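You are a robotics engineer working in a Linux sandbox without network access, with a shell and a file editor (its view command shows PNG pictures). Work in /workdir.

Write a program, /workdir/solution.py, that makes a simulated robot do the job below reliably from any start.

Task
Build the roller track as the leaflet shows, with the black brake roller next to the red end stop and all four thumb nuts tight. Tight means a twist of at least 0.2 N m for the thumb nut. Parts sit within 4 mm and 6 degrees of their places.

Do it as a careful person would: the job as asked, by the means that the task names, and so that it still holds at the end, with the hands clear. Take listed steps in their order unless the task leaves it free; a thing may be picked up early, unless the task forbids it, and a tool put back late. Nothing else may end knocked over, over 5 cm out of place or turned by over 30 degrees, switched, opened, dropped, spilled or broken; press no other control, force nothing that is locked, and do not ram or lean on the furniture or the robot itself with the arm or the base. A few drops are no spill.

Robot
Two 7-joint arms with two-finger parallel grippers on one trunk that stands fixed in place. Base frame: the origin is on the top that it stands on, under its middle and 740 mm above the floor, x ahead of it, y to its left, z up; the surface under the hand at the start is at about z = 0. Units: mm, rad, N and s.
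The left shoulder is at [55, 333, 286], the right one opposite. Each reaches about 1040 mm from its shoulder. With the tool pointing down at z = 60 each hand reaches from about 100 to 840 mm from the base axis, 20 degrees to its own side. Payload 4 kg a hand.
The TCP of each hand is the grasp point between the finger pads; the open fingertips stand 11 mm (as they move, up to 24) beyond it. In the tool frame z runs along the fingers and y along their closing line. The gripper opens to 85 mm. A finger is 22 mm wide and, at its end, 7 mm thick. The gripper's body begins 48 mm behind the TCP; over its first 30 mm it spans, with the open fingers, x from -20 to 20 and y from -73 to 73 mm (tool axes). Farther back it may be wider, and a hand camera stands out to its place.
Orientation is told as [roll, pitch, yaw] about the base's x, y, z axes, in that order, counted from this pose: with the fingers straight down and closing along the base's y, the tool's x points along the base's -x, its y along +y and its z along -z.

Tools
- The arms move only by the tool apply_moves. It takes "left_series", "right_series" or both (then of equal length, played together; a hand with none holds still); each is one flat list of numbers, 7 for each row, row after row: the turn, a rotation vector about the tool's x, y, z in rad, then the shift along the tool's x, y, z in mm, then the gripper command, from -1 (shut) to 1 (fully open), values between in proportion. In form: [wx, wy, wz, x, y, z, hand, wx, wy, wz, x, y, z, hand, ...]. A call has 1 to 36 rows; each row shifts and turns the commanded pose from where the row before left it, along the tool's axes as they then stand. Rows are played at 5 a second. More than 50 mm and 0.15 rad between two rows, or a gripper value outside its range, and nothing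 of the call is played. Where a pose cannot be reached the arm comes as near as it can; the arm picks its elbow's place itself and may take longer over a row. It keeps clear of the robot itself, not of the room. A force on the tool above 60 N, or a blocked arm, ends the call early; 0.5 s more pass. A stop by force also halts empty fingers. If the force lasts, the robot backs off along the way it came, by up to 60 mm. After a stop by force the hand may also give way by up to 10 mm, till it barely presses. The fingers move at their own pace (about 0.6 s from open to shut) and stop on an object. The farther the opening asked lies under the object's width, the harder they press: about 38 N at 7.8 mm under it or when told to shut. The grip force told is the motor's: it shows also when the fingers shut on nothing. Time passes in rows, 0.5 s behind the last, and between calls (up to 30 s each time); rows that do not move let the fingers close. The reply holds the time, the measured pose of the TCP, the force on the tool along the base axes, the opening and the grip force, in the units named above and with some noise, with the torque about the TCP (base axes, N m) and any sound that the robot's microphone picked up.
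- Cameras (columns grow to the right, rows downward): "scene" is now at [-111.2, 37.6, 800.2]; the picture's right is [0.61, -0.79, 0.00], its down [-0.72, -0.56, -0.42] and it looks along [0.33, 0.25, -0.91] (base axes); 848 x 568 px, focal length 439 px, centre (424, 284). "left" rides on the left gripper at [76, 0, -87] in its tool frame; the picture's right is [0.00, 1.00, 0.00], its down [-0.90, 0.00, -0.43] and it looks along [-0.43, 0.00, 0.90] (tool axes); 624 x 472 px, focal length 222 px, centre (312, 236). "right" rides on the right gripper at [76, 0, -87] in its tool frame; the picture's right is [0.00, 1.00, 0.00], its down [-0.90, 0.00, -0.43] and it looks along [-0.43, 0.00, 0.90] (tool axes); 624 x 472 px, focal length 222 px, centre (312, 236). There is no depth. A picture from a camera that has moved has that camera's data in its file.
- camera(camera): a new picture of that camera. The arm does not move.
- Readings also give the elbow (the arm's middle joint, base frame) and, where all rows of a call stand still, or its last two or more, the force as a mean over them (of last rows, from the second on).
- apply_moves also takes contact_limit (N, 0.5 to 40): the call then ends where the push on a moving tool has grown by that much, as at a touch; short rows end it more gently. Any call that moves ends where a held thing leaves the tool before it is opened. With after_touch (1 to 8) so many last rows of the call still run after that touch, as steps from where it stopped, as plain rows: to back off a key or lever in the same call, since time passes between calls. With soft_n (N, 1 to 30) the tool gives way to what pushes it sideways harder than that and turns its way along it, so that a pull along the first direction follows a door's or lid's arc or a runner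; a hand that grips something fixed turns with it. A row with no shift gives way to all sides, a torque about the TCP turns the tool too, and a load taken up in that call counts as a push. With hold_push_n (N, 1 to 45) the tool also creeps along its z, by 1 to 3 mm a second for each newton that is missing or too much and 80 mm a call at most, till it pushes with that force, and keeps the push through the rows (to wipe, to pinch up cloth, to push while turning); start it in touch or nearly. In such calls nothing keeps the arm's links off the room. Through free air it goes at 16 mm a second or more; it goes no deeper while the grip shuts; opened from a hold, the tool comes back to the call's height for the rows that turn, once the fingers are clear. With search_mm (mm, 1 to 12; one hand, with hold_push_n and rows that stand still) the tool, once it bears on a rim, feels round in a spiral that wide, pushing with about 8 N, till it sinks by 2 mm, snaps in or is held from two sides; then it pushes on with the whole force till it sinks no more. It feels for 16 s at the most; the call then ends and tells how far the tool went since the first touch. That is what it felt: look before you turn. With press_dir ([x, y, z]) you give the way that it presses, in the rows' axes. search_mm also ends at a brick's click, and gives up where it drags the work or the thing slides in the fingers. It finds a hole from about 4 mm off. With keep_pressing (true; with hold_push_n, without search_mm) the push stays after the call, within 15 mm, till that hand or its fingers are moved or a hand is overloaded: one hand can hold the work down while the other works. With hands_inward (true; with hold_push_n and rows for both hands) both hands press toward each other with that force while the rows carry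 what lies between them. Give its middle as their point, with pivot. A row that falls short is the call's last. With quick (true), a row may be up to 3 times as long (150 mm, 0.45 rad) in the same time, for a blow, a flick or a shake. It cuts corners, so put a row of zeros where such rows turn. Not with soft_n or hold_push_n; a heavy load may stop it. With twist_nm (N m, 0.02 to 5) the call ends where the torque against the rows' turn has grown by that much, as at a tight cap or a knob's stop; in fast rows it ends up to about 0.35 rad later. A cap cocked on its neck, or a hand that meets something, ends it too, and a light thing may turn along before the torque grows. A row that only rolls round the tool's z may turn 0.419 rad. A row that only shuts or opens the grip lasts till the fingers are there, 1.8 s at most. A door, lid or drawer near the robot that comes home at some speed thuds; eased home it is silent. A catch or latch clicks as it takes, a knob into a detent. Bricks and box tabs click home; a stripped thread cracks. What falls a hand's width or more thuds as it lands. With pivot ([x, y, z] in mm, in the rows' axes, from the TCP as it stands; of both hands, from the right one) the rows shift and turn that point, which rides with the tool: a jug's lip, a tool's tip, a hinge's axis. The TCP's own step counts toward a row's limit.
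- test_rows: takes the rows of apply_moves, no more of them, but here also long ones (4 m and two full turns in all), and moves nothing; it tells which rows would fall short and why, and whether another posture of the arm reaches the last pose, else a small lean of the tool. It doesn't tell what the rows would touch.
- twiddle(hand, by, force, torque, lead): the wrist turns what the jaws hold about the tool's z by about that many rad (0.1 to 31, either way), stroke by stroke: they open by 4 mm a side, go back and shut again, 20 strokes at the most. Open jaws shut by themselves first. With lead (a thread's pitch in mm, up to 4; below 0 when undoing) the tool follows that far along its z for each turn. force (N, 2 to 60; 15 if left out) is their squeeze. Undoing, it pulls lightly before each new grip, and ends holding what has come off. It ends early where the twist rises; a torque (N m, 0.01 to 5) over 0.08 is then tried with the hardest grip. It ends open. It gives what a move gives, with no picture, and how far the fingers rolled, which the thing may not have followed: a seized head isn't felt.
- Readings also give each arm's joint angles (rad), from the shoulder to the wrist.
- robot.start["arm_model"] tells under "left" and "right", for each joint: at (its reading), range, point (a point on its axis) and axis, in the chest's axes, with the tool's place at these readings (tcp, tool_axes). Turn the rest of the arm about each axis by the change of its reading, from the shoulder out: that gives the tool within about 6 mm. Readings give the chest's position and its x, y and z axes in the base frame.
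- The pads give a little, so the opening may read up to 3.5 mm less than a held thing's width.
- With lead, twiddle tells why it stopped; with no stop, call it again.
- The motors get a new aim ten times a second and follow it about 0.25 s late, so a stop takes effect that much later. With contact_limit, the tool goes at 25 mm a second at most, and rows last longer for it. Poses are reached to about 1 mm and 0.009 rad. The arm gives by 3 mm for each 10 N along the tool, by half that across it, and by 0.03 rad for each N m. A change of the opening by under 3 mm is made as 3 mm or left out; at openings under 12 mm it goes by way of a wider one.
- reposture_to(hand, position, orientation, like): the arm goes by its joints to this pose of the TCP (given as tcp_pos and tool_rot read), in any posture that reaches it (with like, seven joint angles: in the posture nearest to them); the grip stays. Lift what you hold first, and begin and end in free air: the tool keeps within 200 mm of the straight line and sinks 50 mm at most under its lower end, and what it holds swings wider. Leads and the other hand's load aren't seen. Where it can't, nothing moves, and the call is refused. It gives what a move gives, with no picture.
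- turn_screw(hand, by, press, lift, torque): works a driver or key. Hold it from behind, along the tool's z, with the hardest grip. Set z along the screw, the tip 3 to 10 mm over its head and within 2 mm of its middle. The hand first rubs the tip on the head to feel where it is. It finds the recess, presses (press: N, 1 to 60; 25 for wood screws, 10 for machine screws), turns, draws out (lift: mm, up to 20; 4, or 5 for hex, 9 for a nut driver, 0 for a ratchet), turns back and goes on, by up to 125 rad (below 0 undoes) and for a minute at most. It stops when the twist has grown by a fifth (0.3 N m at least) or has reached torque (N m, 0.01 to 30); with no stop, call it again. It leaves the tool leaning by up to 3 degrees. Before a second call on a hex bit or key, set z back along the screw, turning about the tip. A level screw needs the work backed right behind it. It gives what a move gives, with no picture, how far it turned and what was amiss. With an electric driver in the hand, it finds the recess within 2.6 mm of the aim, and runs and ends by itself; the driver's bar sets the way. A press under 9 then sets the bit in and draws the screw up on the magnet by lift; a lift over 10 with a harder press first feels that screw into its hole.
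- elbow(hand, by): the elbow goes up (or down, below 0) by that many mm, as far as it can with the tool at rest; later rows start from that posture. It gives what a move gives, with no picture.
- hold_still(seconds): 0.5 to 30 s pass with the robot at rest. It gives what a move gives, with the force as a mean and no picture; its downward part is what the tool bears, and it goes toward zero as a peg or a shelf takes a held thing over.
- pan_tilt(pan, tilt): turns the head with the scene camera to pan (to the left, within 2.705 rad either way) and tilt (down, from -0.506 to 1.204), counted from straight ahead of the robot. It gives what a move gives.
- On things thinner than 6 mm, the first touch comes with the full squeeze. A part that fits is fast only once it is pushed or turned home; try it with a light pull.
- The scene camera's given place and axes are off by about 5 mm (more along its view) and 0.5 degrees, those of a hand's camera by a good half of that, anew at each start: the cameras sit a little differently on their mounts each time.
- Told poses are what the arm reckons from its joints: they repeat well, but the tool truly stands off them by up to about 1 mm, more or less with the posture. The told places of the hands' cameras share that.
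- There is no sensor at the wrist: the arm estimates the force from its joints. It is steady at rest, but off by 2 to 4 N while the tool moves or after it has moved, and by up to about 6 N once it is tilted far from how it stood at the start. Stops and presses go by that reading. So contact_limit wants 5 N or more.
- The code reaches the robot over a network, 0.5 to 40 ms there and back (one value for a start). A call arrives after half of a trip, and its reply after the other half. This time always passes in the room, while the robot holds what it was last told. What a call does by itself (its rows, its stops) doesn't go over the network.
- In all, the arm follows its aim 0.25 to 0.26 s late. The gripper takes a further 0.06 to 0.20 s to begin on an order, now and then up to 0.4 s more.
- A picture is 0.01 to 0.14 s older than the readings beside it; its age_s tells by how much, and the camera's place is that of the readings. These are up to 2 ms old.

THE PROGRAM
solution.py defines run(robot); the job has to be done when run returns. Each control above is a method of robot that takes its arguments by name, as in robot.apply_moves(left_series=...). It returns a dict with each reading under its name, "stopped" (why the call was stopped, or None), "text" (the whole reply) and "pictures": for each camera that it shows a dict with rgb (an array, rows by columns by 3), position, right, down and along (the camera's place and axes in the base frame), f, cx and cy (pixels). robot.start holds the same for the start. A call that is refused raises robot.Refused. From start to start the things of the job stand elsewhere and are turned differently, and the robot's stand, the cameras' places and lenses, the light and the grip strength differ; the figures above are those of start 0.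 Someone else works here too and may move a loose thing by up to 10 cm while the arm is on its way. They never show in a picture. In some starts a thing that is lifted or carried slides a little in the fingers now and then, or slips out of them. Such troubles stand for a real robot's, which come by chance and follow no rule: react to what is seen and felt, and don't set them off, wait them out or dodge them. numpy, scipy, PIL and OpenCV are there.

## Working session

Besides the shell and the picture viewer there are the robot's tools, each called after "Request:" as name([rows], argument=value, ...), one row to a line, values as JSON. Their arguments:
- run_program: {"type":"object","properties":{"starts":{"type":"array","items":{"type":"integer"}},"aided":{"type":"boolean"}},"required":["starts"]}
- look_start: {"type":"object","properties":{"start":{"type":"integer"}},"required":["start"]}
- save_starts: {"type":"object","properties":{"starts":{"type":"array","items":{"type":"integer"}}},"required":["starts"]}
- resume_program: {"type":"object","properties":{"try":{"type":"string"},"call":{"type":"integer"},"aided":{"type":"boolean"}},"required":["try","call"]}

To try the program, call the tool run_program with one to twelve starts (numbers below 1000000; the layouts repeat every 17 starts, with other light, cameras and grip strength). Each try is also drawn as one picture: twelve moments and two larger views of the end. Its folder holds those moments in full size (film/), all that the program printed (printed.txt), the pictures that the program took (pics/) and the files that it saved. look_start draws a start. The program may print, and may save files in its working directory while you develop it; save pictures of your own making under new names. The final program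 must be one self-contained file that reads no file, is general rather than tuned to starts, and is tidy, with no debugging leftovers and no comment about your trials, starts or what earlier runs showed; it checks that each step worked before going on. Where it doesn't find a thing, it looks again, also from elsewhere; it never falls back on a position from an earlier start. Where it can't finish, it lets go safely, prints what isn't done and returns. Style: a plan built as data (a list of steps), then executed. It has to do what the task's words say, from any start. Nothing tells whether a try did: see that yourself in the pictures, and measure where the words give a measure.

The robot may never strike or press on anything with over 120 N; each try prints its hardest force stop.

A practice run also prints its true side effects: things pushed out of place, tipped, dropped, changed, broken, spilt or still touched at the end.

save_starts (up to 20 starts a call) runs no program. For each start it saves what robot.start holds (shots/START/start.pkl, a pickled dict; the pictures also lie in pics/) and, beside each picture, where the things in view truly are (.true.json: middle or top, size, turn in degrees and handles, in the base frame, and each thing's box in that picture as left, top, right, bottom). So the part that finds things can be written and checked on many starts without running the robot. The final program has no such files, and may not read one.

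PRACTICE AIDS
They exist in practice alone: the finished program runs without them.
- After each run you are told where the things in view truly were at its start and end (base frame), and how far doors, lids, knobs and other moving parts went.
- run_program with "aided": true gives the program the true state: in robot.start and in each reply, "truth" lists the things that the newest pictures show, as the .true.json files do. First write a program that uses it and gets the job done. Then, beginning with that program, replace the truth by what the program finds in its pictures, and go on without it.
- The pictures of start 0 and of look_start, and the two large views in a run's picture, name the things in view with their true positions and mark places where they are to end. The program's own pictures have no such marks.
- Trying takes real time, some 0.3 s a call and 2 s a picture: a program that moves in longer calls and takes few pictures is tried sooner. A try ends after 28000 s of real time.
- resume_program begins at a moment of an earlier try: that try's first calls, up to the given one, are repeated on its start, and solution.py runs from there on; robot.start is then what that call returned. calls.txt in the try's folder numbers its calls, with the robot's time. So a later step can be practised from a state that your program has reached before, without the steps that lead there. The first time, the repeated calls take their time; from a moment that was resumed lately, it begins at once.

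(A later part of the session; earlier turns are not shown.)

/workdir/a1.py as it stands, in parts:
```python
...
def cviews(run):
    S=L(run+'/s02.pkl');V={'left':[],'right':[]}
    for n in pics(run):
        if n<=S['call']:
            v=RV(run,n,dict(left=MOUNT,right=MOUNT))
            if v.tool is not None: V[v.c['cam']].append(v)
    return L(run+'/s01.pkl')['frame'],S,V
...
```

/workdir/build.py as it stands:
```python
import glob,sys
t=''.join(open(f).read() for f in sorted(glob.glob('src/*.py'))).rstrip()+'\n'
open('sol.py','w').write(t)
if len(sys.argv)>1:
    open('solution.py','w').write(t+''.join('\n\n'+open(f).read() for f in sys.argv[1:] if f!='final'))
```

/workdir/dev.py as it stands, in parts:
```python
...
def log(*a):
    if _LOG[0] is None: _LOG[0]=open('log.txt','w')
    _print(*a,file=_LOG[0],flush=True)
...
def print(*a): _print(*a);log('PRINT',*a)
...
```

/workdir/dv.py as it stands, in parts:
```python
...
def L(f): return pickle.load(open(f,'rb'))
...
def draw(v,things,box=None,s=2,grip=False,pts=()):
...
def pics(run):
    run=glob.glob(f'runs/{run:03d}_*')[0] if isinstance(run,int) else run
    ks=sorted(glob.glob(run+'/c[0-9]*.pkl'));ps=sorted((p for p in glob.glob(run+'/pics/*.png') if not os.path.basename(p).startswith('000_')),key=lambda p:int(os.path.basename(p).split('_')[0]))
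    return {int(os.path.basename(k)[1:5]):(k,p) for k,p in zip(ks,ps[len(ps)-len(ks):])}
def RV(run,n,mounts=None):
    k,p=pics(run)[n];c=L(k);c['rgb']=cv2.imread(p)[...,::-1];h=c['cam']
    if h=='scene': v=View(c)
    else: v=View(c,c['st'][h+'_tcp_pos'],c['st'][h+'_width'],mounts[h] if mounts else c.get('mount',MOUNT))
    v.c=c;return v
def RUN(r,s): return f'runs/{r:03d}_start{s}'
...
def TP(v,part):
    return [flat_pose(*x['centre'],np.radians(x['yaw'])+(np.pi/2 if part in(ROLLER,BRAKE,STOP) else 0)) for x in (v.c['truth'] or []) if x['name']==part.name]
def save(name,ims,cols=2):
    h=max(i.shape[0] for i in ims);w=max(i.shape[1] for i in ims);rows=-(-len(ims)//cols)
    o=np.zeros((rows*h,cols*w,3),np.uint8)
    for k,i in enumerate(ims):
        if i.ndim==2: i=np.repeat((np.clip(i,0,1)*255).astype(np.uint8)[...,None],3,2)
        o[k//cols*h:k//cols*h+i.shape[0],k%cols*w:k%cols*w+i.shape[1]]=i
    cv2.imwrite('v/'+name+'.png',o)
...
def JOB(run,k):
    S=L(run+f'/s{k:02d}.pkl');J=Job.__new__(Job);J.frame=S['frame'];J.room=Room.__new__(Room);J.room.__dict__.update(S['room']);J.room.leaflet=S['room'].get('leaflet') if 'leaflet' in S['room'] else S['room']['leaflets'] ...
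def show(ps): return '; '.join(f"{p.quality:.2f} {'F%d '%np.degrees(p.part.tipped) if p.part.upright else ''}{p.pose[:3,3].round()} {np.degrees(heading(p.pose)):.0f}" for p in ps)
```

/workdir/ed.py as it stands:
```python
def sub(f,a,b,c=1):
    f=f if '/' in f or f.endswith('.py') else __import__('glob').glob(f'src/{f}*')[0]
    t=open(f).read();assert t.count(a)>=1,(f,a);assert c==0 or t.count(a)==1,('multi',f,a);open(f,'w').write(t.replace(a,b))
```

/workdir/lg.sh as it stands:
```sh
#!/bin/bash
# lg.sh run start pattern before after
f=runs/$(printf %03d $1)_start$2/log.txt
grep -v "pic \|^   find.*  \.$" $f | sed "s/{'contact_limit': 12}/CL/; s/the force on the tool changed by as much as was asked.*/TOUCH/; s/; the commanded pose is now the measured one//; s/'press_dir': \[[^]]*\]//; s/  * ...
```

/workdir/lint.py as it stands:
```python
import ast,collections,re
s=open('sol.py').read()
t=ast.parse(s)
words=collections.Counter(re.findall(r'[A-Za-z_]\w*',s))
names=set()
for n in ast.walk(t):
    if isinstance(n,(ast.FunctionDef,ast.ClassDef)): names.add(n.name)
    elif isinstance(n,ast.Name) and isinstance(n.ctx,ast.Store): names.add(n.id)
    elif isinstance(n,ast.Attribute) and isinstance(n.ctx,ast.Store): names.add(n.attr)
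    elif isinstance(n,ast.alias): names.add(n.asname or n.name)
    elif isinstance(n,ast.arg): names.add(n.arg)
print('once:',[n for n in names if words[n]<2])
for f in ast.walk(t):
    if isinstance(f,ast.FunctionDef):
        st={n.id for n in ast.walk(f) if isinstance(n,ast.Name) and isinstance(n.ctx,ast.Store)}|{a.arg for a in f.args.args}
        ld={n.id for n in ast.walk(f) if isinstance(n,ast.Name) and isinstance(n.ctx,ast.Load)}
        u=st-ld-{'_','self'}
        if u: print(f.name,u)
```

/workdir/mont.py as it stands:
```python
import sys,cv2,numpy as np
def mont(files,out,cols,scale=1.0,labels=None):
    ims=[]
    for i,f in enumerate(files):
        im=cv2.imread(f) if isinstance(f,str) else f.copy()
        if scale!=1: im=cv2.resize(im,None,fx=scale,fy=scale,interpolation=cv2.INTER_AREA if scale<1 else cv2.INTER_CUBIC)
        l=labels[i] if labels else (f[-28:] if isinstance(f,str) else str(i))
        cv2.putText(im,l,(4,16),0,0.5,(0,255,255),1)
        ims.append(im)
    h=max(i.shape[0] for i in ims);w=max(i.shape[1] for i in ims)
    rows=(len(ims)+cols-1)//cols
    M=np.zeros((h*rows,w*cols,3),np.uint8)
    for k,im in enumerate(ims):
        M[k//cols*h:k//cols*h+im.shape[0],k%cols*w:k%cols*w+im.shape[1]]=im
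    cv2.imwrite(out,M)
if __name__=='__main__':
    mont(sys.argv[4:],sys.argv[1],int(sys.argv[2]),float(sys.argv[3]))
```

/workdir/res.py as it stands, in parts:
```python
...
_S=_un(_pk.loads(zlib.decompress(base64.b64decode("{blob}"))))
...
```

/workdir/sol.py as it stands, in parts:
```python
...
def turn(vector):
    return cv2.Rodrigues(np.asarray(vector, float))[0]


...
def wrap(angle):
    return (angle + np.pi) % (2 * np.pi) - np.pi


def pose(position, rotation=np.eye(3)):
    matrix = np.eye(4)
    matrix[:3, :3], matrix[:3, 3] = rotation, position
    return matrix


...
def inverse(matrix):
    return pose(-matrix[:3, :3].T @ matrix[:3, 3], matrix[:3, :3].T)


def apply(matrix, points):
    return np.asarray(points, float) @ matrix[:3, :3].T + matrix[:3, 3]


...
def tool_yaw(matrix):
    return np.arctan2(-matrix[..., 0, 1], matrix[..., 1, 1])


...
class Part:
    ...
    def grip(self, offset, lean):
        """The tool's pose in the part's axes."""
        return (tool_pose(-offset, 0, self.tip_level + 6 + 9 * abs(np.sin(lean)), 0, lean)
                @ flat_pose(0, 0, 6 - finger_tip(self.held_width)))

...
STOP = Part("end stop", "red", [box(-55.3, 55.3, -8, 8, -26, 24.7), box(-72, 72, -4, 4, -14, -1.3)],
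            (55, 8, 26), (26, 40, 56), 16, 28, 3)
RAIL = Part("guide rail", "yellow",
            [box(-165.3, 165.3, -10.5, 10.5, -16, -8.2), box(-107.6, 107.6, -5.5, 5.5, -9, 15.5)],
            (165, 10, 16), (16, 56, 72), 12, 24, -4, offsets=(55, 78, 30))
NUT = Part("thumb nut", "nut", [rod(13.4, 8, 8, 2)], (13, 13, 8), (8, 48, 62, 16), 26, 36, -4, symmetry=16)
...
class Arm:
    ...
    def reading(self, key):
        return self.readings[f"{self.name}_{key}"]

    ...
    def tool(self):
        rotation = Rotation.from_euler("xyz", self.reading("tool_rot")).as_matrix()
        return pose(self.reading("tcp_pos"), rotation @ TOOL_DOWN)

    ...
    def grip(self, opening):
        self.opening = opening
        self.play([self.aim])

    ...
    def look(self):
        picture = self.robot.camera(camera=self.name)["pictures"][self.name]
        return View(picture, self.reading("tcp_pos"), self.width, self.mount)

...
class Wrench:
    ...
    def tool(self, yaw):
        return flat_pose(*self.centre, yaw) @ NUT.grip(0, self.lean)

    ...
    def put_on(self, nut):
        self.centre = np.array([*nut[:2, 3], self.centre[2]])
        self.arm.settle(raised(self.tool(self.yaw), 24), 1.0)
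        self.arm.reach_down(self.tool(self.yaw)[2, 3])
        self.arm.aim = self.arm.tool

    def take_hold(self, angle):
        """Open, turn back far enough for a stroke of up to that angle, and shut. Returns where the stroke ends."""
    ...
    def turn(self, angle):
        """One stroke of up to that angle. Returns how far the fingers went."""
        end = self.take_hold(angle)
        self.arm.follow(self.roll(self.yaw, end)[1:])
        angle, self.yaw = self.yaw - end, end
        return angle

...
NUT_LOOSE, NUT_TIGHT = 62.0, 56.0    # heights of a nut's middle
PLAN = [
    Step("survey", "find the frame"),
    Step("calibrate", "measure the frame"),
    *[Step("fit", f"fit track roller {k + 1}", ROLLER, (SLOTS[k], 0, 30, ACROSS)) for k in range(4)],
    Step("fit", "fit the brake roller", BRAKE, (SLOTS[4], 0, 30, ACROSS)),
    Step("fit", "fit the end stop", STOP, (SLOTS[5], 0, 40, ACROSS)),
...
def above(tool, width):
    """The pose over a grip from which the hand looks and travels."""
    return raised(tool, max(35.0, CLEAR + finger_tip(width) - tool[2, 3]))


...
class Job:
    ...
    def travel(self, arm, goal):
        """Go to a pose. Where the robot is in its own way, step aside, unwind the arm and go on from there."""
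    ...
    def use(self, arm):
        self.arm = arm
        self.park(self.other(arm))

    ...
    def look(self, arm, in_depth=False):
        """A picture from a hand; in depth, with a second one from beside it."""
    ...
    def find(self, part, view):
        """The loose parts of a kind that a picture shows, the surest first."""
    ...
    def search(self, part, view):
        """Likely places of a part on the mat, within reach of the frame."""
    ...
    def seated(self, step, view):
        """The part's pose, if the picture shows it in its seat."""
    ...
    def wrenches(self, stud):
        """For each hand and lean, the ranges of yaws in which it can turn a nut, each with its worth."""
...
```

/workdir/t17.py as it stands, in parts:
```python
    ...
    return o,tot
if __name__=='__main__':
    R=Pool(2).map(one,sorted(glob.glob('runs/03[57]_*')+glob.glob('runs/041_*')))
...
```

```bash
cd /workdir && cat > x11.py <<'E'
def experiment(job):
    step=PLAN[_S['k']];stud=apply(job.frame,[*step.seat[:2],NUT_TIGHT+.5])
    _,wr=max(job.wrenches(stud),key=lambda w:w[0]);arm=wr.arm;job.use(arm);arm.opening=NUT.opening
    def yaw():
        arm.look();return min((x for x in job.robot.truth if x['name']=='thumb nut'),key=lambda x:np.linalg.norm(x['centre']-stud))['yaw']
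    y0=yaw()
    def tr(): return 34+np.radians((y0-yaw()-np.degrees(34))%360)
    over=above(wr.tool(wr.yaw),NUT.opening);job.travel(arm,over);job.look(arm)
    wr.put_on(job.seated(step,job.views[0]));done=0
    while done<36: done+=wr.turn(36.2-done)
    wr.take_hold(1.0);arm.grip(NUT.opening);log('>> start %.3f'%tr())
    for T in (0.1,0.15,0.2,0.2,0.25,0.3,0.4):
        r=job.robot.twiddle(hand=arm.name,by=3,force=60,torque=T,lead=1.0);arm.readings.update(r)
        log('>> T',T,'true %.3f'%tr(),r['stopped'],[l for l in r['text'].split('\n') if 'roll' in l])
    arm.aim=arm.tool;wr.yaw=np.clip(wr.middle+wrap(tool_yaw(arm.aim)-wr.middle),wr.low,wr.low+wr.span)
    for k in range(4):
        wr.turn(1.5);t=arm.reading('torque')[2];arm.grip(NUT.opening);log('>> stroke true %.3f'%tr(),'twist %.2f'%(t-arm.reading('torque')[2]))
E
python3 res.py 53 76 13 x11.py
```

```text
resume at call 287
```

Request:
resume_program(try="053_start76", call=287, aided=true)

```text
start 76: the program ran to its end; ended at 683 s after 68 calls; force stops 0; side effects: none; picture: runs/054_start76/film.png
truly, at the start (base frame, mm): track roller middle [188.0, 692.0, 22.0], turned 114.0 degrees; track roller middle [205.0, 653.0, 22.0], turned 114.0 degrees; track roller middle [240.0, 574.0, 22.0], turned 114.0 degrees; track roller middle [258.0, 535.0, 22.0], turned 114.0 degrees; brake roller middle [221.0, 618.0, 22.0], turned 114.0 degrees; end stop middle [437.0, -86.0, 26.0], turned 124.0 degrees; guide rail middle [241.0, 51.0, 16.0], turned 2.0 degrees; guide rail middle [335.0, 4.0, 16.0], turned 1.0 degrees; thumb nut middle [185.0, -52.0, 8.0], turned 153.0 degrees; thumb nut middle [108.0, -159.0, 8.0], turned 177.0 degrees; thumb nut middle [291.0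, -52.0, 8.0], turned -5.0 degrees; thumb nut middle [283.0, -147.0, 8.0], turned 90.0 degrees; roller rest middle [222.0, 616.0, 6.0], turned -66.0 degrees; leaflet middle [574.0, 303.0, 133.0], turned -93.0 degrees; roll guide middle [285.0, -225.0, 27.0], turned -90.0 degrees; network card middle [380.0, -250.0, 26.0], turned -90.0 degrees
truly, at the end (base frame, mm): track roller middle [305.0, 246.0, 30.0], turned 90.0 degrees; track roller middle [305.0, 295.0, 30.0], turned 90.0 degrees; track roller middle [306.0, 346.0, 30.0], turned 90.0 degrees; track roller middle [306.0, 396.0, 30.0], turned 90.0 degrees; brake roller middle [306.0, 195.0, 30.0], turned 90.0 degrees; end stop middle [306.0, 155.0, 40.0], turned 90.0 degrees; guide rail middle [237.0, 270.0, 56.0], turned -90.0 degrees; guide rail middle [373.0, 269.0, 56.0], turned -90.0 degrees; thumb nut middle [185.0, -52.0, 8.0], turned 153.0 degrees; thumb nut middle [108.0, -159.0, 8.0], turned 177.0 degrees; thumb nut middle [237.0, 422.0, 56.0], turned 31.0 degrees; thumb nut middle [373.0, 422.0, 56.0], turned 125.0 degrees; leaflet middle [574.0, 303.0, 133.0], turned -93.0 degrees; roller rest middle [222.0, 616.0, 6.0], turned -66.0 degrees; spare printer base middle [301.0, -620.0, 28.0], turned -90.0 degrees; bearing clip middle [215.0, -765.0, 9.0], turned -90.0 degrees
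```

```bash
cd /workdir && grep ">>\|twidd" runs/054_start76/log.txt | cut -c1-420
```

```text
>> start 36.163
   [35 twidd l 0 t=561.7] {'hand': 'left', 'by': 3, 'force': 60, 'torque': 0.1, 'lead': 1.0} [372.9 422.4  76.4] w 40.4 0.0 F [-2.2  0.5 -0.1] Tz -0.07 q [-1.   0.7 -0.9  2. ] fingers rolled: 1.222 | strokes: 3 | stopped: the twist at the wrist rose to the torque asked for
>> T 0.1 true 37.909 the twist at the wrist rose to the torque asked for ['fingers rolled: 1.222']
   [37 twidd l 0 t=574.3] {'hand': 'left', 'by': 3, 'force': 60, 'torque': 0.15, 'lead': 1.0} [373.1 422.6  76.3] w 38.4 0.0 F [ 0.1 -0.3 -0.4] Tz 0.02 q [-1.   0.7 -0.9  2. ] fingers rolled: 0.035 | strokes: 2 | stopped: the twist at the wrist rose to the torque asked for
>> T 0.15 true 37.961 the twist at the wrist rose to the torque asked for ['fingers rolled: 0.035']
   [39 twidd l 0 t=586.9] {'hand': 'left', 'by': 3, 'force': 60, 'torque': 0.2, 'lead': 1.0} [373.  422.5  76. ] w 38.4 0.1 F [-0.6  0.7  0.1] Tz -0.13 q [-1.   0.7 -1.   2.1] fingers rolled: 0.017 | strokes: 2 | stopped: the twist at the wrist rose to the torque asked for
>> T 0.2 true 37.996 the twist at the wrist rose to the torque asked for ['fingers rolled: 0.017']
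   [41 twidd l 0 t=599.8] {'hand': 'left', 'by': 3, 'force': 60, 'torque': 0.2, 'lead': 1.0} [373.2 422.6  75.5] w 38.4 0.0 F [ 0.5  1.2 -0.4] Tz -0.08 q [-1.   0.7 -1.   2.1] fingers rolled: 0.017 | strokes: 2 | stopped: the twist at the wrist rose to the torque asked for
>> T 0.2 true 38.101 the twist at the wrist rose to the torque asked for ['fingers rolled: 0.017']
   [43 twidd l 0 t=612.4] {'hand': 'left', 'by': 3, 'force': 60, 'torque': 0.25, 'lead': 1.0} [373.7 422.8  75.2] w 38.4 0.1 F [0.4 1.8 0.2] Tz -0.02 q [-1.   0.7 -1.   2.2] fingers rolled: 0.017 | strokes: 2 | stopped: the twist at the wrist rose to the torque asked for
>> T 0.25 true 38.170 the twist at the wrist rose to the torque asked for ['fingers rolled: 0.017']
   [45 twidd l 0 t=625.0] {'hand': 'left', 'by': 3, 'force': 60, 'torque': 0.3, 'lead': 1.0} [374.1 422.6  75.2] w 38.4 0.1 F [-0.8  1.4 -1.1] Tz -0.15 q [-1.   0.7 -1.   2.2] fingers rolled: 0.035 | strokes: 2 | stopped: the twist at the wrist rose to the torque asked for
>> T 0.3 true 38.188 the twist at the wrist rose to the torque asked for ['fingers rolled: 0.035']
   [47 twidd l 0 t=660.4] {'hand': 'left', 'by': 3, 'force': 60, 'torque': 0.4, 'lead': 1.0} [372.8 422.2  74.8] w 38.4 0.0 F [ 0.1  0.6 -1.8] Tz -0.05 q [-0.7  0.5 -0.6  1.2] fingers rolled: 1.815 | strokes: 4 | stopped: the twist at the wrist rose to the torque asked for
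>> T 0.4 true 38.240 the twist at the wrist rose to the torque asked for ['fingers rolled: 1.815']
>> stroke true 38.258 twist -0.05
>> stroke true 38.258 twist -0.20
>> stroke true 38.258 twist 0.04
>> stroke true 38.258 twist -0.12
```

```bash
cd /workdir && W=200 bash lg.sh 53 76 "came down" 16 16; echo; W=200 bash lg.sh 53 78 "did not get" 12 4; echo; W=200 bash lg.sh 53 73 "no longer" 12 4
```

```text
 seat_in [ 1.2 -0.2 0.3 0. 0. -2.2]
 seated fit the end stop [ 1.6 -0.5 -0.7 0. -0. -2.8] err [-0.5 0.7 -0.7] -0.3
== 8 fit guide rail 1 call 119 t=151.6 cpu=10
 find guide rail 0.88 [334. 3.2 14.6 0.5 -0. ] err [-1. -0.8 -1.4] -0.5; 0.76 [240.5 51.7 15.3 2.2 -0. ] err [-0.5 0.7 -0.7] 0.2 .
 choose left -2.26 [ 334. 3.2 14.6 -179.5 0. ] lean -0.0 off -55 relay False sweep False
 [121 l 5 t=153.6] [389.8 5.6 111.1] w 24.4 0.1 F [-0.3 1.4 -1.6] Tz -0.02 q [ 0.5 0.6 -0.5 -1.1] 
 find guide rail 0.92 [ 335.3 4.4 16.1 -179.7 -0. ] err [0.3 0.4 0.1] -0.7 .
 choose left -2.45 [ 335.3 4.4 16.1 -179.7 -0. ] lean -0.0 off -55 relay False sweep False
 [124 l 2 t=154.8] [391.2 6.4 69.3] w 24.4 0.1 F [1.1 1.8 1.2] Tz 0.01 q [ 0.5 0.7 -0.4 -1.1] 
 [125 l 3 t=155.9] [390.8 5. 69.4] w 24.4 0.0 F [1. 1.1 0.4] Tz -0.1 q [ 0.5 0.7 -0.4 -1.1] 
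 [126 l 7 t=157.6] CL [390.9 4.2 55.7] w 24.4 0.1 F [0.4 1.1 1.3] Tz -0.29 q [ 0.5 0.7 -0.4 -1.1] stopped in row 6 (left hand): TOUCH
 [127 l 2 t=158.9] [390.5 5.4 55.6] w 24.4 0.6 F [-1. 1.1 0.6] Tz -0.14 q [ 0.5 0.7 -0.4 -1.1] 
 [128 l 4 t=160.1] CL [390.5 4.3 56. ] w 24.0 0.1 F [-0.4 1.7 -0.8] Tz -0.13 q [ 0.5 0.7 -0.4 -1.1] stopped in row 3 (left hand): TOUCH
 [129 l 2 t=161.4] [390.8 5.8 55.9] w 24.0 0.1 F [-0.2 1.7 0.5] Tz -0.03 q [ 0.5 0.7 -0.4 -1.1] 
 [130 l 4 t=162.6] CL [390.5 4.4 55.5] w 24.0 0.2 F [-0.2 2. 2.4] Tz -0.08 q [ 0.5 0.7 -0.4 -1.1] stopped in row 3 (left hand): TOUCH
 [131 l 2 t=163.8] [390.8 5.5 55.6] w 24.0 0.0 F [0.1 0.8 0.8] Tz 0.05 q [ 0.5 0.7 -0.4 -1.1] 
PRINT fit guide rail 1: the fingers came down on something
 [132 l 1 t=164.8] [390.7 5.5 55.5] w 34.0 0.0 F [-0.2 0.6 -0.1] Tz 0.08 q [ 0.5 0.7 -0.4 -1.1] 
 [133 l 3 t=165.9] [390.4 5.4 109.3] w 34.0 0.1 F [0.6 1. 0.8] Tz -0.17 q [ 0.5 0.6 -0.5 -1.1] 
 find guide rail 0.83 [277.8 -17.8 15.9 179.6 0. ] err [-1.2 1.2 -0.1] -0.4 .
 choose left -2.17 [277.8 -17.8 15.9 179.6 0. ] lean -0.0 off -55 relay False sweep False
 [136 l 3 t=167.6] [333.1 -17.1 109.9] w 24.0 0.1 F [-0.7 0.6 -1. ] Tz 0.0 q [ 0.6 0.6 -0.4 -1.2] 
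 [138 l 4 t=168.9] [ 331.2 -127.5 123.8] w 24.0 0.2 F [-0.1 1.4 -2. ] Tz -0.01 q [ 0.8 0.8 -0.4 -1.3] 
 [140 l 4 t=170.3] [332. -17.3 109.6] w 24.0 0.1 F [-0.6 1.2 -1.1] Tz -0.22 q [ 0.6 0.6 -0.4 -1.2] 
 find guide rail 0.93 [279.5 -18.1 15.6 179.6 0. ] err [ 0.5 0.9 -0.4] -0.4; 0.49 FALLEN0 [ 241.8 59.5 9.7 -178.1 0. ] err [ 0.8 8.5 -6.3] -0.1 .
 choose left -2.46 [279.5 -18.1 15.6 179.6 0. ] lean -0.0 off -55 relay False sweep False
 [142 l 2 t=172.0] [334.4 -17.8 67.7] w 24.0 0.0 F [-1.8 0.4 -2.2] Tz 0.13 q [ 0.6 0.7 -0.4 -1.3] 
 [143 l 7 t=173.9] CL [334.6 -17.3 36. ] w 24.0 0.1 F [ 0.3 -0.2 0.2] Tz 0.08 q [ 0.7 0.7 -0.4 -1.3] 
 [144 l 1 t=174.8] [334.6 -17.2 36. ] w 12.0 21.7 F [ 0.4 -0.1 0.4] Tz 0.09 q [ 0.7 0.7 -0.4 -1.3] 
 measure_load [-55.2 -0.1 20.3 0. 2.3 -0.3] change [0.1 0.1 2.3] err [ 0.4 0.7 -0.3] -0.6
 [146 l 18 t=179.1] [348.1 216.2 123.1] w 12.0 21.7 F [ 0. 0.5 -1.9] Tz 0.0 q [-0.4 0.5 -1. 0.5] 
 measure_load [-55.3 -0.1 20. -0. 2.2 1.8] change [ 0.1 0.3 -0.2] err [ 0.3 0.6 -0.6] -0.2
 seat_in [ 0.9 1.3 0. 0. 0. -1.7]

 [408 l 13 t=705.4] [183.3 6.3 216.5] w 85.1 0.0 F [ 2.2 1.9 -0.1] Tz -0.04 q [ 1.3 0.3 0.5 -0.8] 
 [410 l 15 t=709.3] [ 435.7 -239.2 214.7] w 85.1 0.1 F [ 0. -0.8 -0.5] Tz -0.16 q [1. 0.8 0.1 0.6] 
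 find thumb nut 0.54 [ 472. -404. 8. -0. 0.] err [0. 1. 0.] .
 [412 l 27 t=715.4] [295.4 692.7 329.6] w 85.1 0.1 F [ 1.8 -0.2 -0.8] Tz -0.19 q [-0.5 0.3 0.7 1.7] 
 choose right -0.71 [ 472. -404. 8. 45. -0.] lean -0.0 off 0 relay False sweep False
 [414 r 14 t=718.9] [ 469.4 -403.1 105.5] w 36.5 0.0 F [-1.5 -0.5 0.1] Tz 0.05 q [ 0.6 0.8 1.2 -1.3] 
 find thumb nut 0.76 [ 472.2 -405. 8. -0.1 -0. ] err [ 0.2 -0. -0. ] .
 choose right -2.04 [ 472.2 -405. 8. 44.9 -0. ] lean -0.0 off 0 relay False sweep False
 [417 r 2 t=720.0] [ 470.2 -405.1 48.5] w 36.5 0.1 F [-0.3 -0.1 1.3] Tz -0.09 q [ 0.5 0.9 1.1 -1.2] 
 [418 r 3 t=721.1] [ 471.9 -405.3 52. ] w 36.5 0.0 F [0.1 1.1 0.8] Tz -0.06 q [ 0.5 0.9 1.1 -1.2] 
 [419 r 5 t=722.6] CL [ 471.2 -405.3 28.1] w 36.5 0.1 F [-0.6 0.3 2.5] Tz 0.17 q [ 0.5 0.9 1.1 -1.2] 
 [420 r 1 t=723.8] [ 472.2 -405.1 28. ] w 0.0 24.1 F [-0.1 0.5 1.8] Tz 0.11 q [ 0.5 0.9 1.1 -1.2] 
PRINT fit thumb nut 4: the fingers did not get the thumb nut
 [421 r 1 t=724.9] [ 472.2 -405.1 27.9] w 33.8 0.1 F [-0.2 0.5 1.8] Tz 0.11 q [ 0.5 0.9 1.1 -1.2] 
 [422 r 4 t=726.2] [ 471.9 -404.5 106.9] w 33.8 0.0 F [ 0.1 -1.5 1.2] Tz 0.05 q [ 0.6 0.8 1.2 -1.3] 
 find thumb nut 0.78 [ 423.2 -353.3 8. -0. 0. ] err [ 0.2 -0.3 -0. ] .
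 choose right -2.14 [ 423.2 -353.3 8. 45. -0. ] lean -0.0 off 0 relay False sweep False

 find end stop 0.57 [332.7 68.7 26. 98.5 -0. ] err [-5.3 31.7 -0. ] 0.5 .
 choose left -0.43 [332.7 68.7 26. 98.5 -0. ] lean -0.2 off -4 relay False sweep False
 [117 l 2 t=154.0] [331.3 65.7 110.6] w 28.1 0.1 F [ 0.2 -0.8 -0.3] Tz -0.18 q [ 0.6 0.6 -0.4 0.2] 
 find end stop 0.61 [334.9 55.4 25.9 98.3 0. ] err [-3.1 18.4 -0.1] 0.3 .
 choose left -0.55 [334.9 55.4 25.9 98.3 0. ] lean -0.2 off -4 relay False sweep False
 [120 l 1 t=154.9] [333.2 52.2 90.3] w 28.1 0.1 F [ 0.1 0.9 -1.4] Tz -0.16 q [ 0.6 0.6 -0.4 0.2] 
 [121 l 3 t=156.1] [335.5 51.2 90.4] w 28.1 0.0 F [ 0.5 0. -0.6] Tz -0.13 q [ 0.6 0.6 -0.4 0.2] 
 [122 l 8 t=158.2] CL [335.3 51.4 54.3] w 28.1 0.1 F [ 0.1 -0.5 0.6] Tz -0.04 q [ 0.6 0.7 -0.4 0.2] 
 [123 l 1 t=159.3] [335.3 51.5 54.5] w 15.8 24.9 F [ 0.4 -0.3 1.1] Tz -0.11 q [ 0.6 0.7 -0.4 0.2] 
 measure_load [ 19.7 0.3 24.8 -1.9 188.2 5.4] change [-18.3 0.3 -11.8] err [-0.1 0.1 0.3] 0.5
 [125 l 1 t=160.5] [335.4 51.5 54.4] w 28.4 0.0 F [-0.2 -0.6 0. ] Tz -0.14 q [ 0.6 0.7 -0.4 0.2] 
 [126 l 3 t=161.6] [335.3 51.4 110.6] w 28.4 0.0 F [ 0.8 -0.9 -0.7] Tz -0.2 q [ 0.6 0.6 -0.4 0.2] 
PRINT fit the end stop: the end stop no longer lies where it was seen
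 [128 l 1 t=162.7] [335.3 51.2 110.8] w 35.3 0.1 F [ 1.7 -0.2 -0.6] Tz -0.16 q [ 0.6 0.6 -0.4 0.2] 
 [129 l 2 t=163.7] [335.7 52.3 145.2] w 35.3 0.1 F [ 1.1 -0.8 0.1] Tz -0.17 q [ 0.6 0.6 -0.4 0.3] 
 find end stop 0.87 [336.5 37.1 25.8 97.7 -0. ] err [-0.5 0.1 -0.2] -0.3 .
 choose left -1.34 [336.5 37.1 25.8 97.7 -0. ] lean -0.2 off -4 relay False sweep False
```

```bash
cd /workdir && cat dv.py; cat t2.py; ls runs/053_start73/pics | head -60 | tr '\n' ' '; grep -n "pic" runs/053_start73/log.txt | sed -n 28,36p
```

```text
from sol import *
import pickle,json,time,glob
from mont import mont
np.set_printoptions(precision=2,suppress=True,linewidth=200)
def L(f): return pickle.load(open(f,'rb'))
def LV(f,h,mount=MOUNT):
    c=L(f);return View(c,c['st'][h+'_tcp_pos'],c['st'][h+'_width'],mount)
def draw(v,things,box=None,s=2,grip=False,pts=()):
    im=cv2.resize(np.ascontiguousarray(v.rgb[...,::-1]).astype(np.uint8),None,fx=s,fy=s,interpolation=cv2.INTER_CUBIC)
    for solids,P in things:
        p,n=outline(v,solids,P,v.free,2.5)
        if len(p):
            for q in v.project(apply(P,p)): cv2.circle(im,tuple(np.round((q+.5)*s-.5).astype(int)),0 if s<4 else 1,(255,0,255),-1)
    for q in pts: cv2.circle(im,tuple(np.round((np.array(q)+.5)*s-.5).astype(int)),1,(0,255,255),-1)
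    if grip:
        c,_=cv2.findContours(cv2.resize(v.free,None,fx=s,fy=s,interpolation=0).astype(np.uint8),cv2.RETR_LIST,cv2.CHAIN_APPROX_NONE);cv2.drawContours(im,c,-1,(0,0,255),1)
    if box: im=im[box[1]*s:box[3]*s,box[0]*s:box[2]*s]
    return im
def p6(T): return np.r_[T[:3,3],1000*turn_vector(T[:3,:3])]
import os
def pics(run):
    run=glob.glob(f'runs/{run:03d}_*')[0] if isinstance(run,int) else run
    ks=sorted(glob.glob(run+'/c[0-9]*.pkl'));ps=sorted((p for p in glob.glob(run+'/pics/*.png') if not os.path.basename(p).startswith('000_')),key=lambda p:int(os.path.basename(p).split('_')[0]))
    return {int(os.path.basename(k)[1:5]):(k,p) for k,p in zip(ks,ps[len(ps)-len(ks):])}
def RV(run,n,mounts=None):
    k,p=pics(run)[n];c=L(k);c['rgb']=cv2.imread(p)[...,::-1];h=c['cam']
    if h=='scene': v=View(c)
    else: v=View(c,c['st'][h+'_tcp_pos'],c['st'][h+'_width'],mounts[h] if mounts else c.get('mount',MOUNT))
    v.c=c;return v
def RUN(r,s): return f'runs/{r:03d}_start{s}'
PARTS={p.name:p for p in (ROLLER,BRAKE,STOP,RAIL,NUT)}
def TP(v,part):
    return [flat_pose(*x['centre'],np.radians(x['yaw'])+(np.pi/2 if part in(ROLLER,BRAKE,STOP) else 0)) for x in (v.c['truth'] or []) if x['name']==part.name]
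def save(name,ims,cols=2):
    h=max(i.shape[0] for i in ims);w=max(i.shape[1] for i in ims);rows=-(-len(ims)//cols)
    o=np.zeros((rows*h,cols*w,3),np.uint8)
    for k,i in enumerate(ims):
        if i.ndim==2: i=np.repeat((np.clip(i,0,1)*255).astype(np.uint8)[...,None],3,2)
        o[k//cols*h:k//cols*h+i.shape[0],k%cols*w:k%cols*w+i.shape[1]]=i
    cv2.imwrite('v/'+name+'.png',o)
def crop(m,box,s): return cv2.resize(m[box[1]:box[3],box[0]:box[2]],None,fx=s,fy=s,interpolation=0)
def boxat(v,p,w=80,h=110):
    c=v.project(p).astype(int);x=int(np.clip(c[0]-w,0,v.shape[1]-2*w));y=int(np.clip(c[1]-h,0,v.shape[0]-2*h));return (x,y,x+2*w,y+2*h)
def fit_part(v,part,*a,**k): return fit(v,part.model,*a,**k)
def JOB(run,k):
    S=L(run+f'/s{k:02d}.pkl');J=Job.__new__(Job);J.frame=S['frame'];J.room=Room.__new__(Room);J.room.__dict__.update(S['room']);J.room.leaflet=S['room'].get('leaflet') if 'leaflet' in S['room'] else S['room']['leaflets'][0];J.fitted={PLAN[i]:v for i,v in S['fitted'].items()};J.upset=set();J.attempt=int(os.environ.get("A",0));J.turned=defaultdict(float);return J
def show(ps): return '; '.join(f"{p.quality:.2f} {'F%d '%np.degrees(p.part.tipped) if p.part.upright else ''}{p.pose[:3,3].round()} {np.degrees(heading(p.pose)):.0f}" for p in ps)
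from dv import *
import sys
for s in map(int,sys.argv[2:]):
    run=RUN(int(sys.argv[1]),s);F=L(run+'/s03.pkl')['frame'];print('start',s)
    last=None
    for f in sorted(glob.glob(run+'/c[0-9]*.pkl')):
        c=L(f);o={}
        for x in c['truth'] or []:
            p=apply(inverse(F),x['centre'])
            if x['name'] in PARTS and x['name']!='thumb nut' and abs(p[0])<180 and abs(p[1])<80 and p[2]<66 and p[2]>25:
                k=('R%+d'%np.sign(p[1])) if x['name']=='guide rail' else 'x%d'%min(SLOTS,key=lambda q:abs(q-p[0]))
                o[k]=p
        if last is None: last={}
        ch={k:p for k,p in o.items() if k not in last or np.abs(p-last[k]).max()>1.2}
        if ch: print('  ',f[-8:-4],' '.join(f'{k}:{p[0]:.0f},{p[1]:.1f},{p[2]:.0f}' for k,p in ch.items()))
        last.update(ch)
000_left.json 000_left.png 000_right.json 000_right.png 000_scene.json 000_scene.png 004_right.json 004_right.png 006_right.json 006_right.png 009_right.json 009_right.png 011_right.json 011_right.png 015_left.json 015_left.png 018_left.json 018_left.png 020_left.json 020_left.png 023_left.json 023_left.png 027_left.json 027_left.png 035_left.json 035_left.png 037_left.json 037_left.png 045_left.json 045_left.png 048_left.json 048_left.png 054_left.json 054_left.png 056_left.json 056_left.png 065_left.json 065_left.png 068_left.json 068_left.png 074_left.json 074_left.png 077_left.json 077_left.png 085_left.json 085_left.png 089_left.json 089_left.png 091_left.json 091_left.png 096_left.json 096_left.png 103_left.json 103_left.png 105_left.json 105_left.png 114_left.json 114_left.png 117_left.json 117_left.png 155:   [102 pic left]
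158:   [104 pic left]
167:   [111 pic left]
178:   [112 pic scene]
182:   [115 pic left]
186:   [118 pic left]
193:   [124 pic left]
197:   [127 pic left]
201:   [130 pic left]
```

```bash
cd /workdir && python3 build.py dev.py && sed -n 176,190p runs/053_start73/log.txt | cut -c1-170; cat > _t.py <<'E'
from dv import *
run=RUN(53,73);ims=[]
for n in (112,115,118):
    v=RV(run,n);J=JOB(run,7)
    c=J.search(STOP,v);print(n,[(round(s,2),p[:2,3].round()) for s,p in c if s>.3],[p[:2,3] for p in TP(v,STOP)])
    ps=J.find(STOP,v);print(show(ps))
    ims.append(draw(v,[(STOP.solids,p.pose) for p in ps],s=1))
save('a',ims,2)
E
python3 _t.py
```

```text
   find end stop  .
   find end stop  .
   [112 pic scene]
   find end stop 0.75 [346.3  31.4  26.   98.    0. ] err [ 8.3 -5.6 -0. ] -0.0 .
   choose  left -0.79 [346.3  31.4  26.   98.    0. ] lean -0.2 off -4 relay False sweep False
   [114 apply l 12 t=152.8]  [344.3  27.1 110.5] w 28.1 0.1 F [ 2.   1.2 -1. ] Tz -0.06 q [ 0.6  0.7 -0.4  0.2] 
   [115 pic left]
   find end stop 0.57 [332.7  68.7  26.   98.5  -0. ] err [-5.3 31.7 -0. ] 0.5 .
   choose  left -0.43 [332.7  68.7  26.   98.5  -0. ] lean -0.2 off -4 relay False sweep False
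   [117 apply l 2 t=154.0]  [331.3  65.7 110.6] w 28.1 0.1 F [ 0.2 -0.8 -0.3] Tz -0.18 q [ 0.6  0.6 -0.4  0.2] 
   [118 pic left]
   find end stop 0.61 [334.9  55.4  25.9  98.3   0. ] err [-3.1 18.4 -0.1] 0.3 .
   choose  left -0.55 [334.9  55.4  25.9  98.3   0. ] lean -0.2 off -4 relay False sweep False
   [120 apply l 1 t=154.9]  [333.2  52.2  90.3] w 28.1 0.1 F [ 0.1  0.9 -1.4] Tz -0.16 q [ 0.6  0.6 -0.4  0.2] 
   [121 apply l 3 t=156.1]  [335.5  51.2  90.4] w 28.1 0.0 F [ 0.5  0.  -0.6] Tz -0.13 q [ 0.6  0.6 -0.4  0.2] 
112 [(0.73, array([348.,  36.])), (0.6, array([332.,  24.])), (0.58, array([ 332., -108.])), (0.34, array([356.,  84.])), (0.32, array([364.,  48.]))] [array([338.,  37.])]
0.75 [346.  31.  26.] 98
115 [(0.86, array([331.,  72.])), (0.54, array([343., -16.])), (0.33, array([335., 136.]))] [array([338.,  37.])]
0.57 [333.  69.  26.] 98
118 [(0.93, array([335.,  50.])), (0.36, array([339., 114.])), (0.35, array([331., -14.])), (0.33, array([355., -38.]))] [array([338.,  37.])]
0.61 [335.  55.  26.] 98
```

View /workdir/v/a.png

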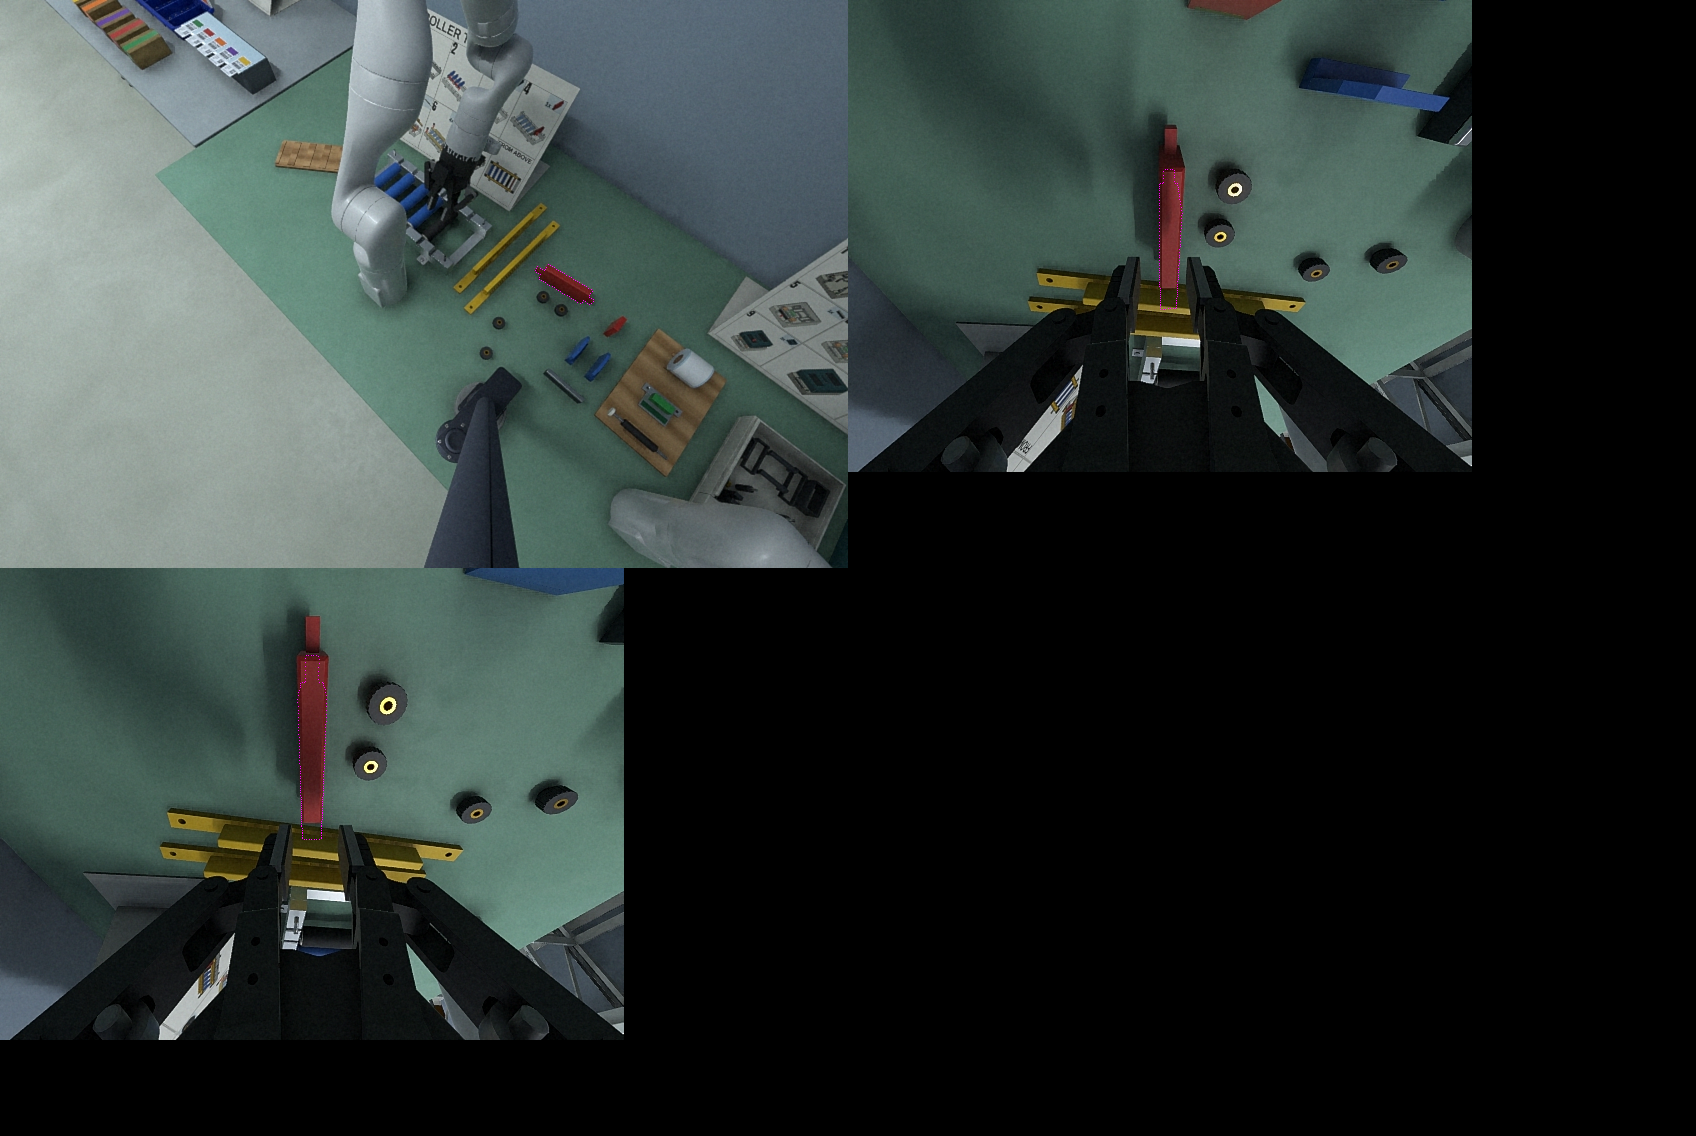

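```bash
cd /workdir && cat > t19.py <<'E'
from dv import *
import sys
from multiprocessing import Pool
def one(run):
    out=[]
    a,b=L(run+'/s02.pkl')['call'],L(run+'/s08.pkl')['call']
    P=pics(run)
    for n in sorted(P):
        if not a<n<b: continue
        v=RV(run,n);T=TP(v,STOP)
        if not T or T[0][2,3]>27 or v.c.get('load') and v.c['load'][0]=='end stop': continue
        J=JOB(run,7)
        ps=J.find(STOP,v)
        for p in ps[:1]:
            e=apply(inverse(T[0]),p.pose[:3,3]);out.append((run[5:],n,v.tool is None,np.hypot(*(v.camera[:2,3]-T[0][:2,3])),p.quality,*np.abs(e[:2])))
    return out
if __name__=='__main__':
    R=sum(Pool(4).map(one,sorted(glob.glob('runs/05[23]_*'))),[])
    pickle.dump(R,open(sys.argv[1],'wb'))
    for r in R:
        if r[5]>6 and not r[2] or r[5]>15: print(r[:3],np.round(r[3:],2))
    A=np.array([r[3:] for r in R if not r[2]]);print(len(R),np.percentile(A[:,2],[50,90,100]),np.percentile(A[:,1],[10,50]))
E
nproc; OMP_NUM_THREADS=1 python3 t19.py /tmp/a.pkl
python3 - <<'E'
from ed import sub
sub('60','if RAIL in (part, part.upright) and share > 0.3:','if (part.upright or part) in (STOP, RAIL) and share > 0.3:')
E
python3 build.py dev.py; echo; OMP_NUM_THREADS=1 python3 t19.py /tmp/b.pkl
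```

```text
2
('053_start73', 115, False) [103.61   0.57  32.14   0.85]
('053_start73', 118, False) [63.32  0.61 18.63  0.48]
('053_start77', 109, True) [568.76   0.47  17.35   4.86]
('053_start77', 112, False) [56.19  0.69  8.16  0.07]
37 [ 0.69  7.58 32.14] [0.69 0.82]

('053_start77', 109, True) [568.76   0.48  15.07   5.04]
37 [0.39 0.88 1.31] [0.82 0.87]
```

```bash
cd /workdir && python3 build.py final && python3 lint.py && awk 'length>120' solution.py | wc -l && cmp sol.py solution.py && cp -r src src_final1 && cp solution.py solution_final1.py && grep -c "open(" solution.py; rm -rf runs/04[1-9]_* runs/05[01]_*
```

```text
once: []
0
0
```

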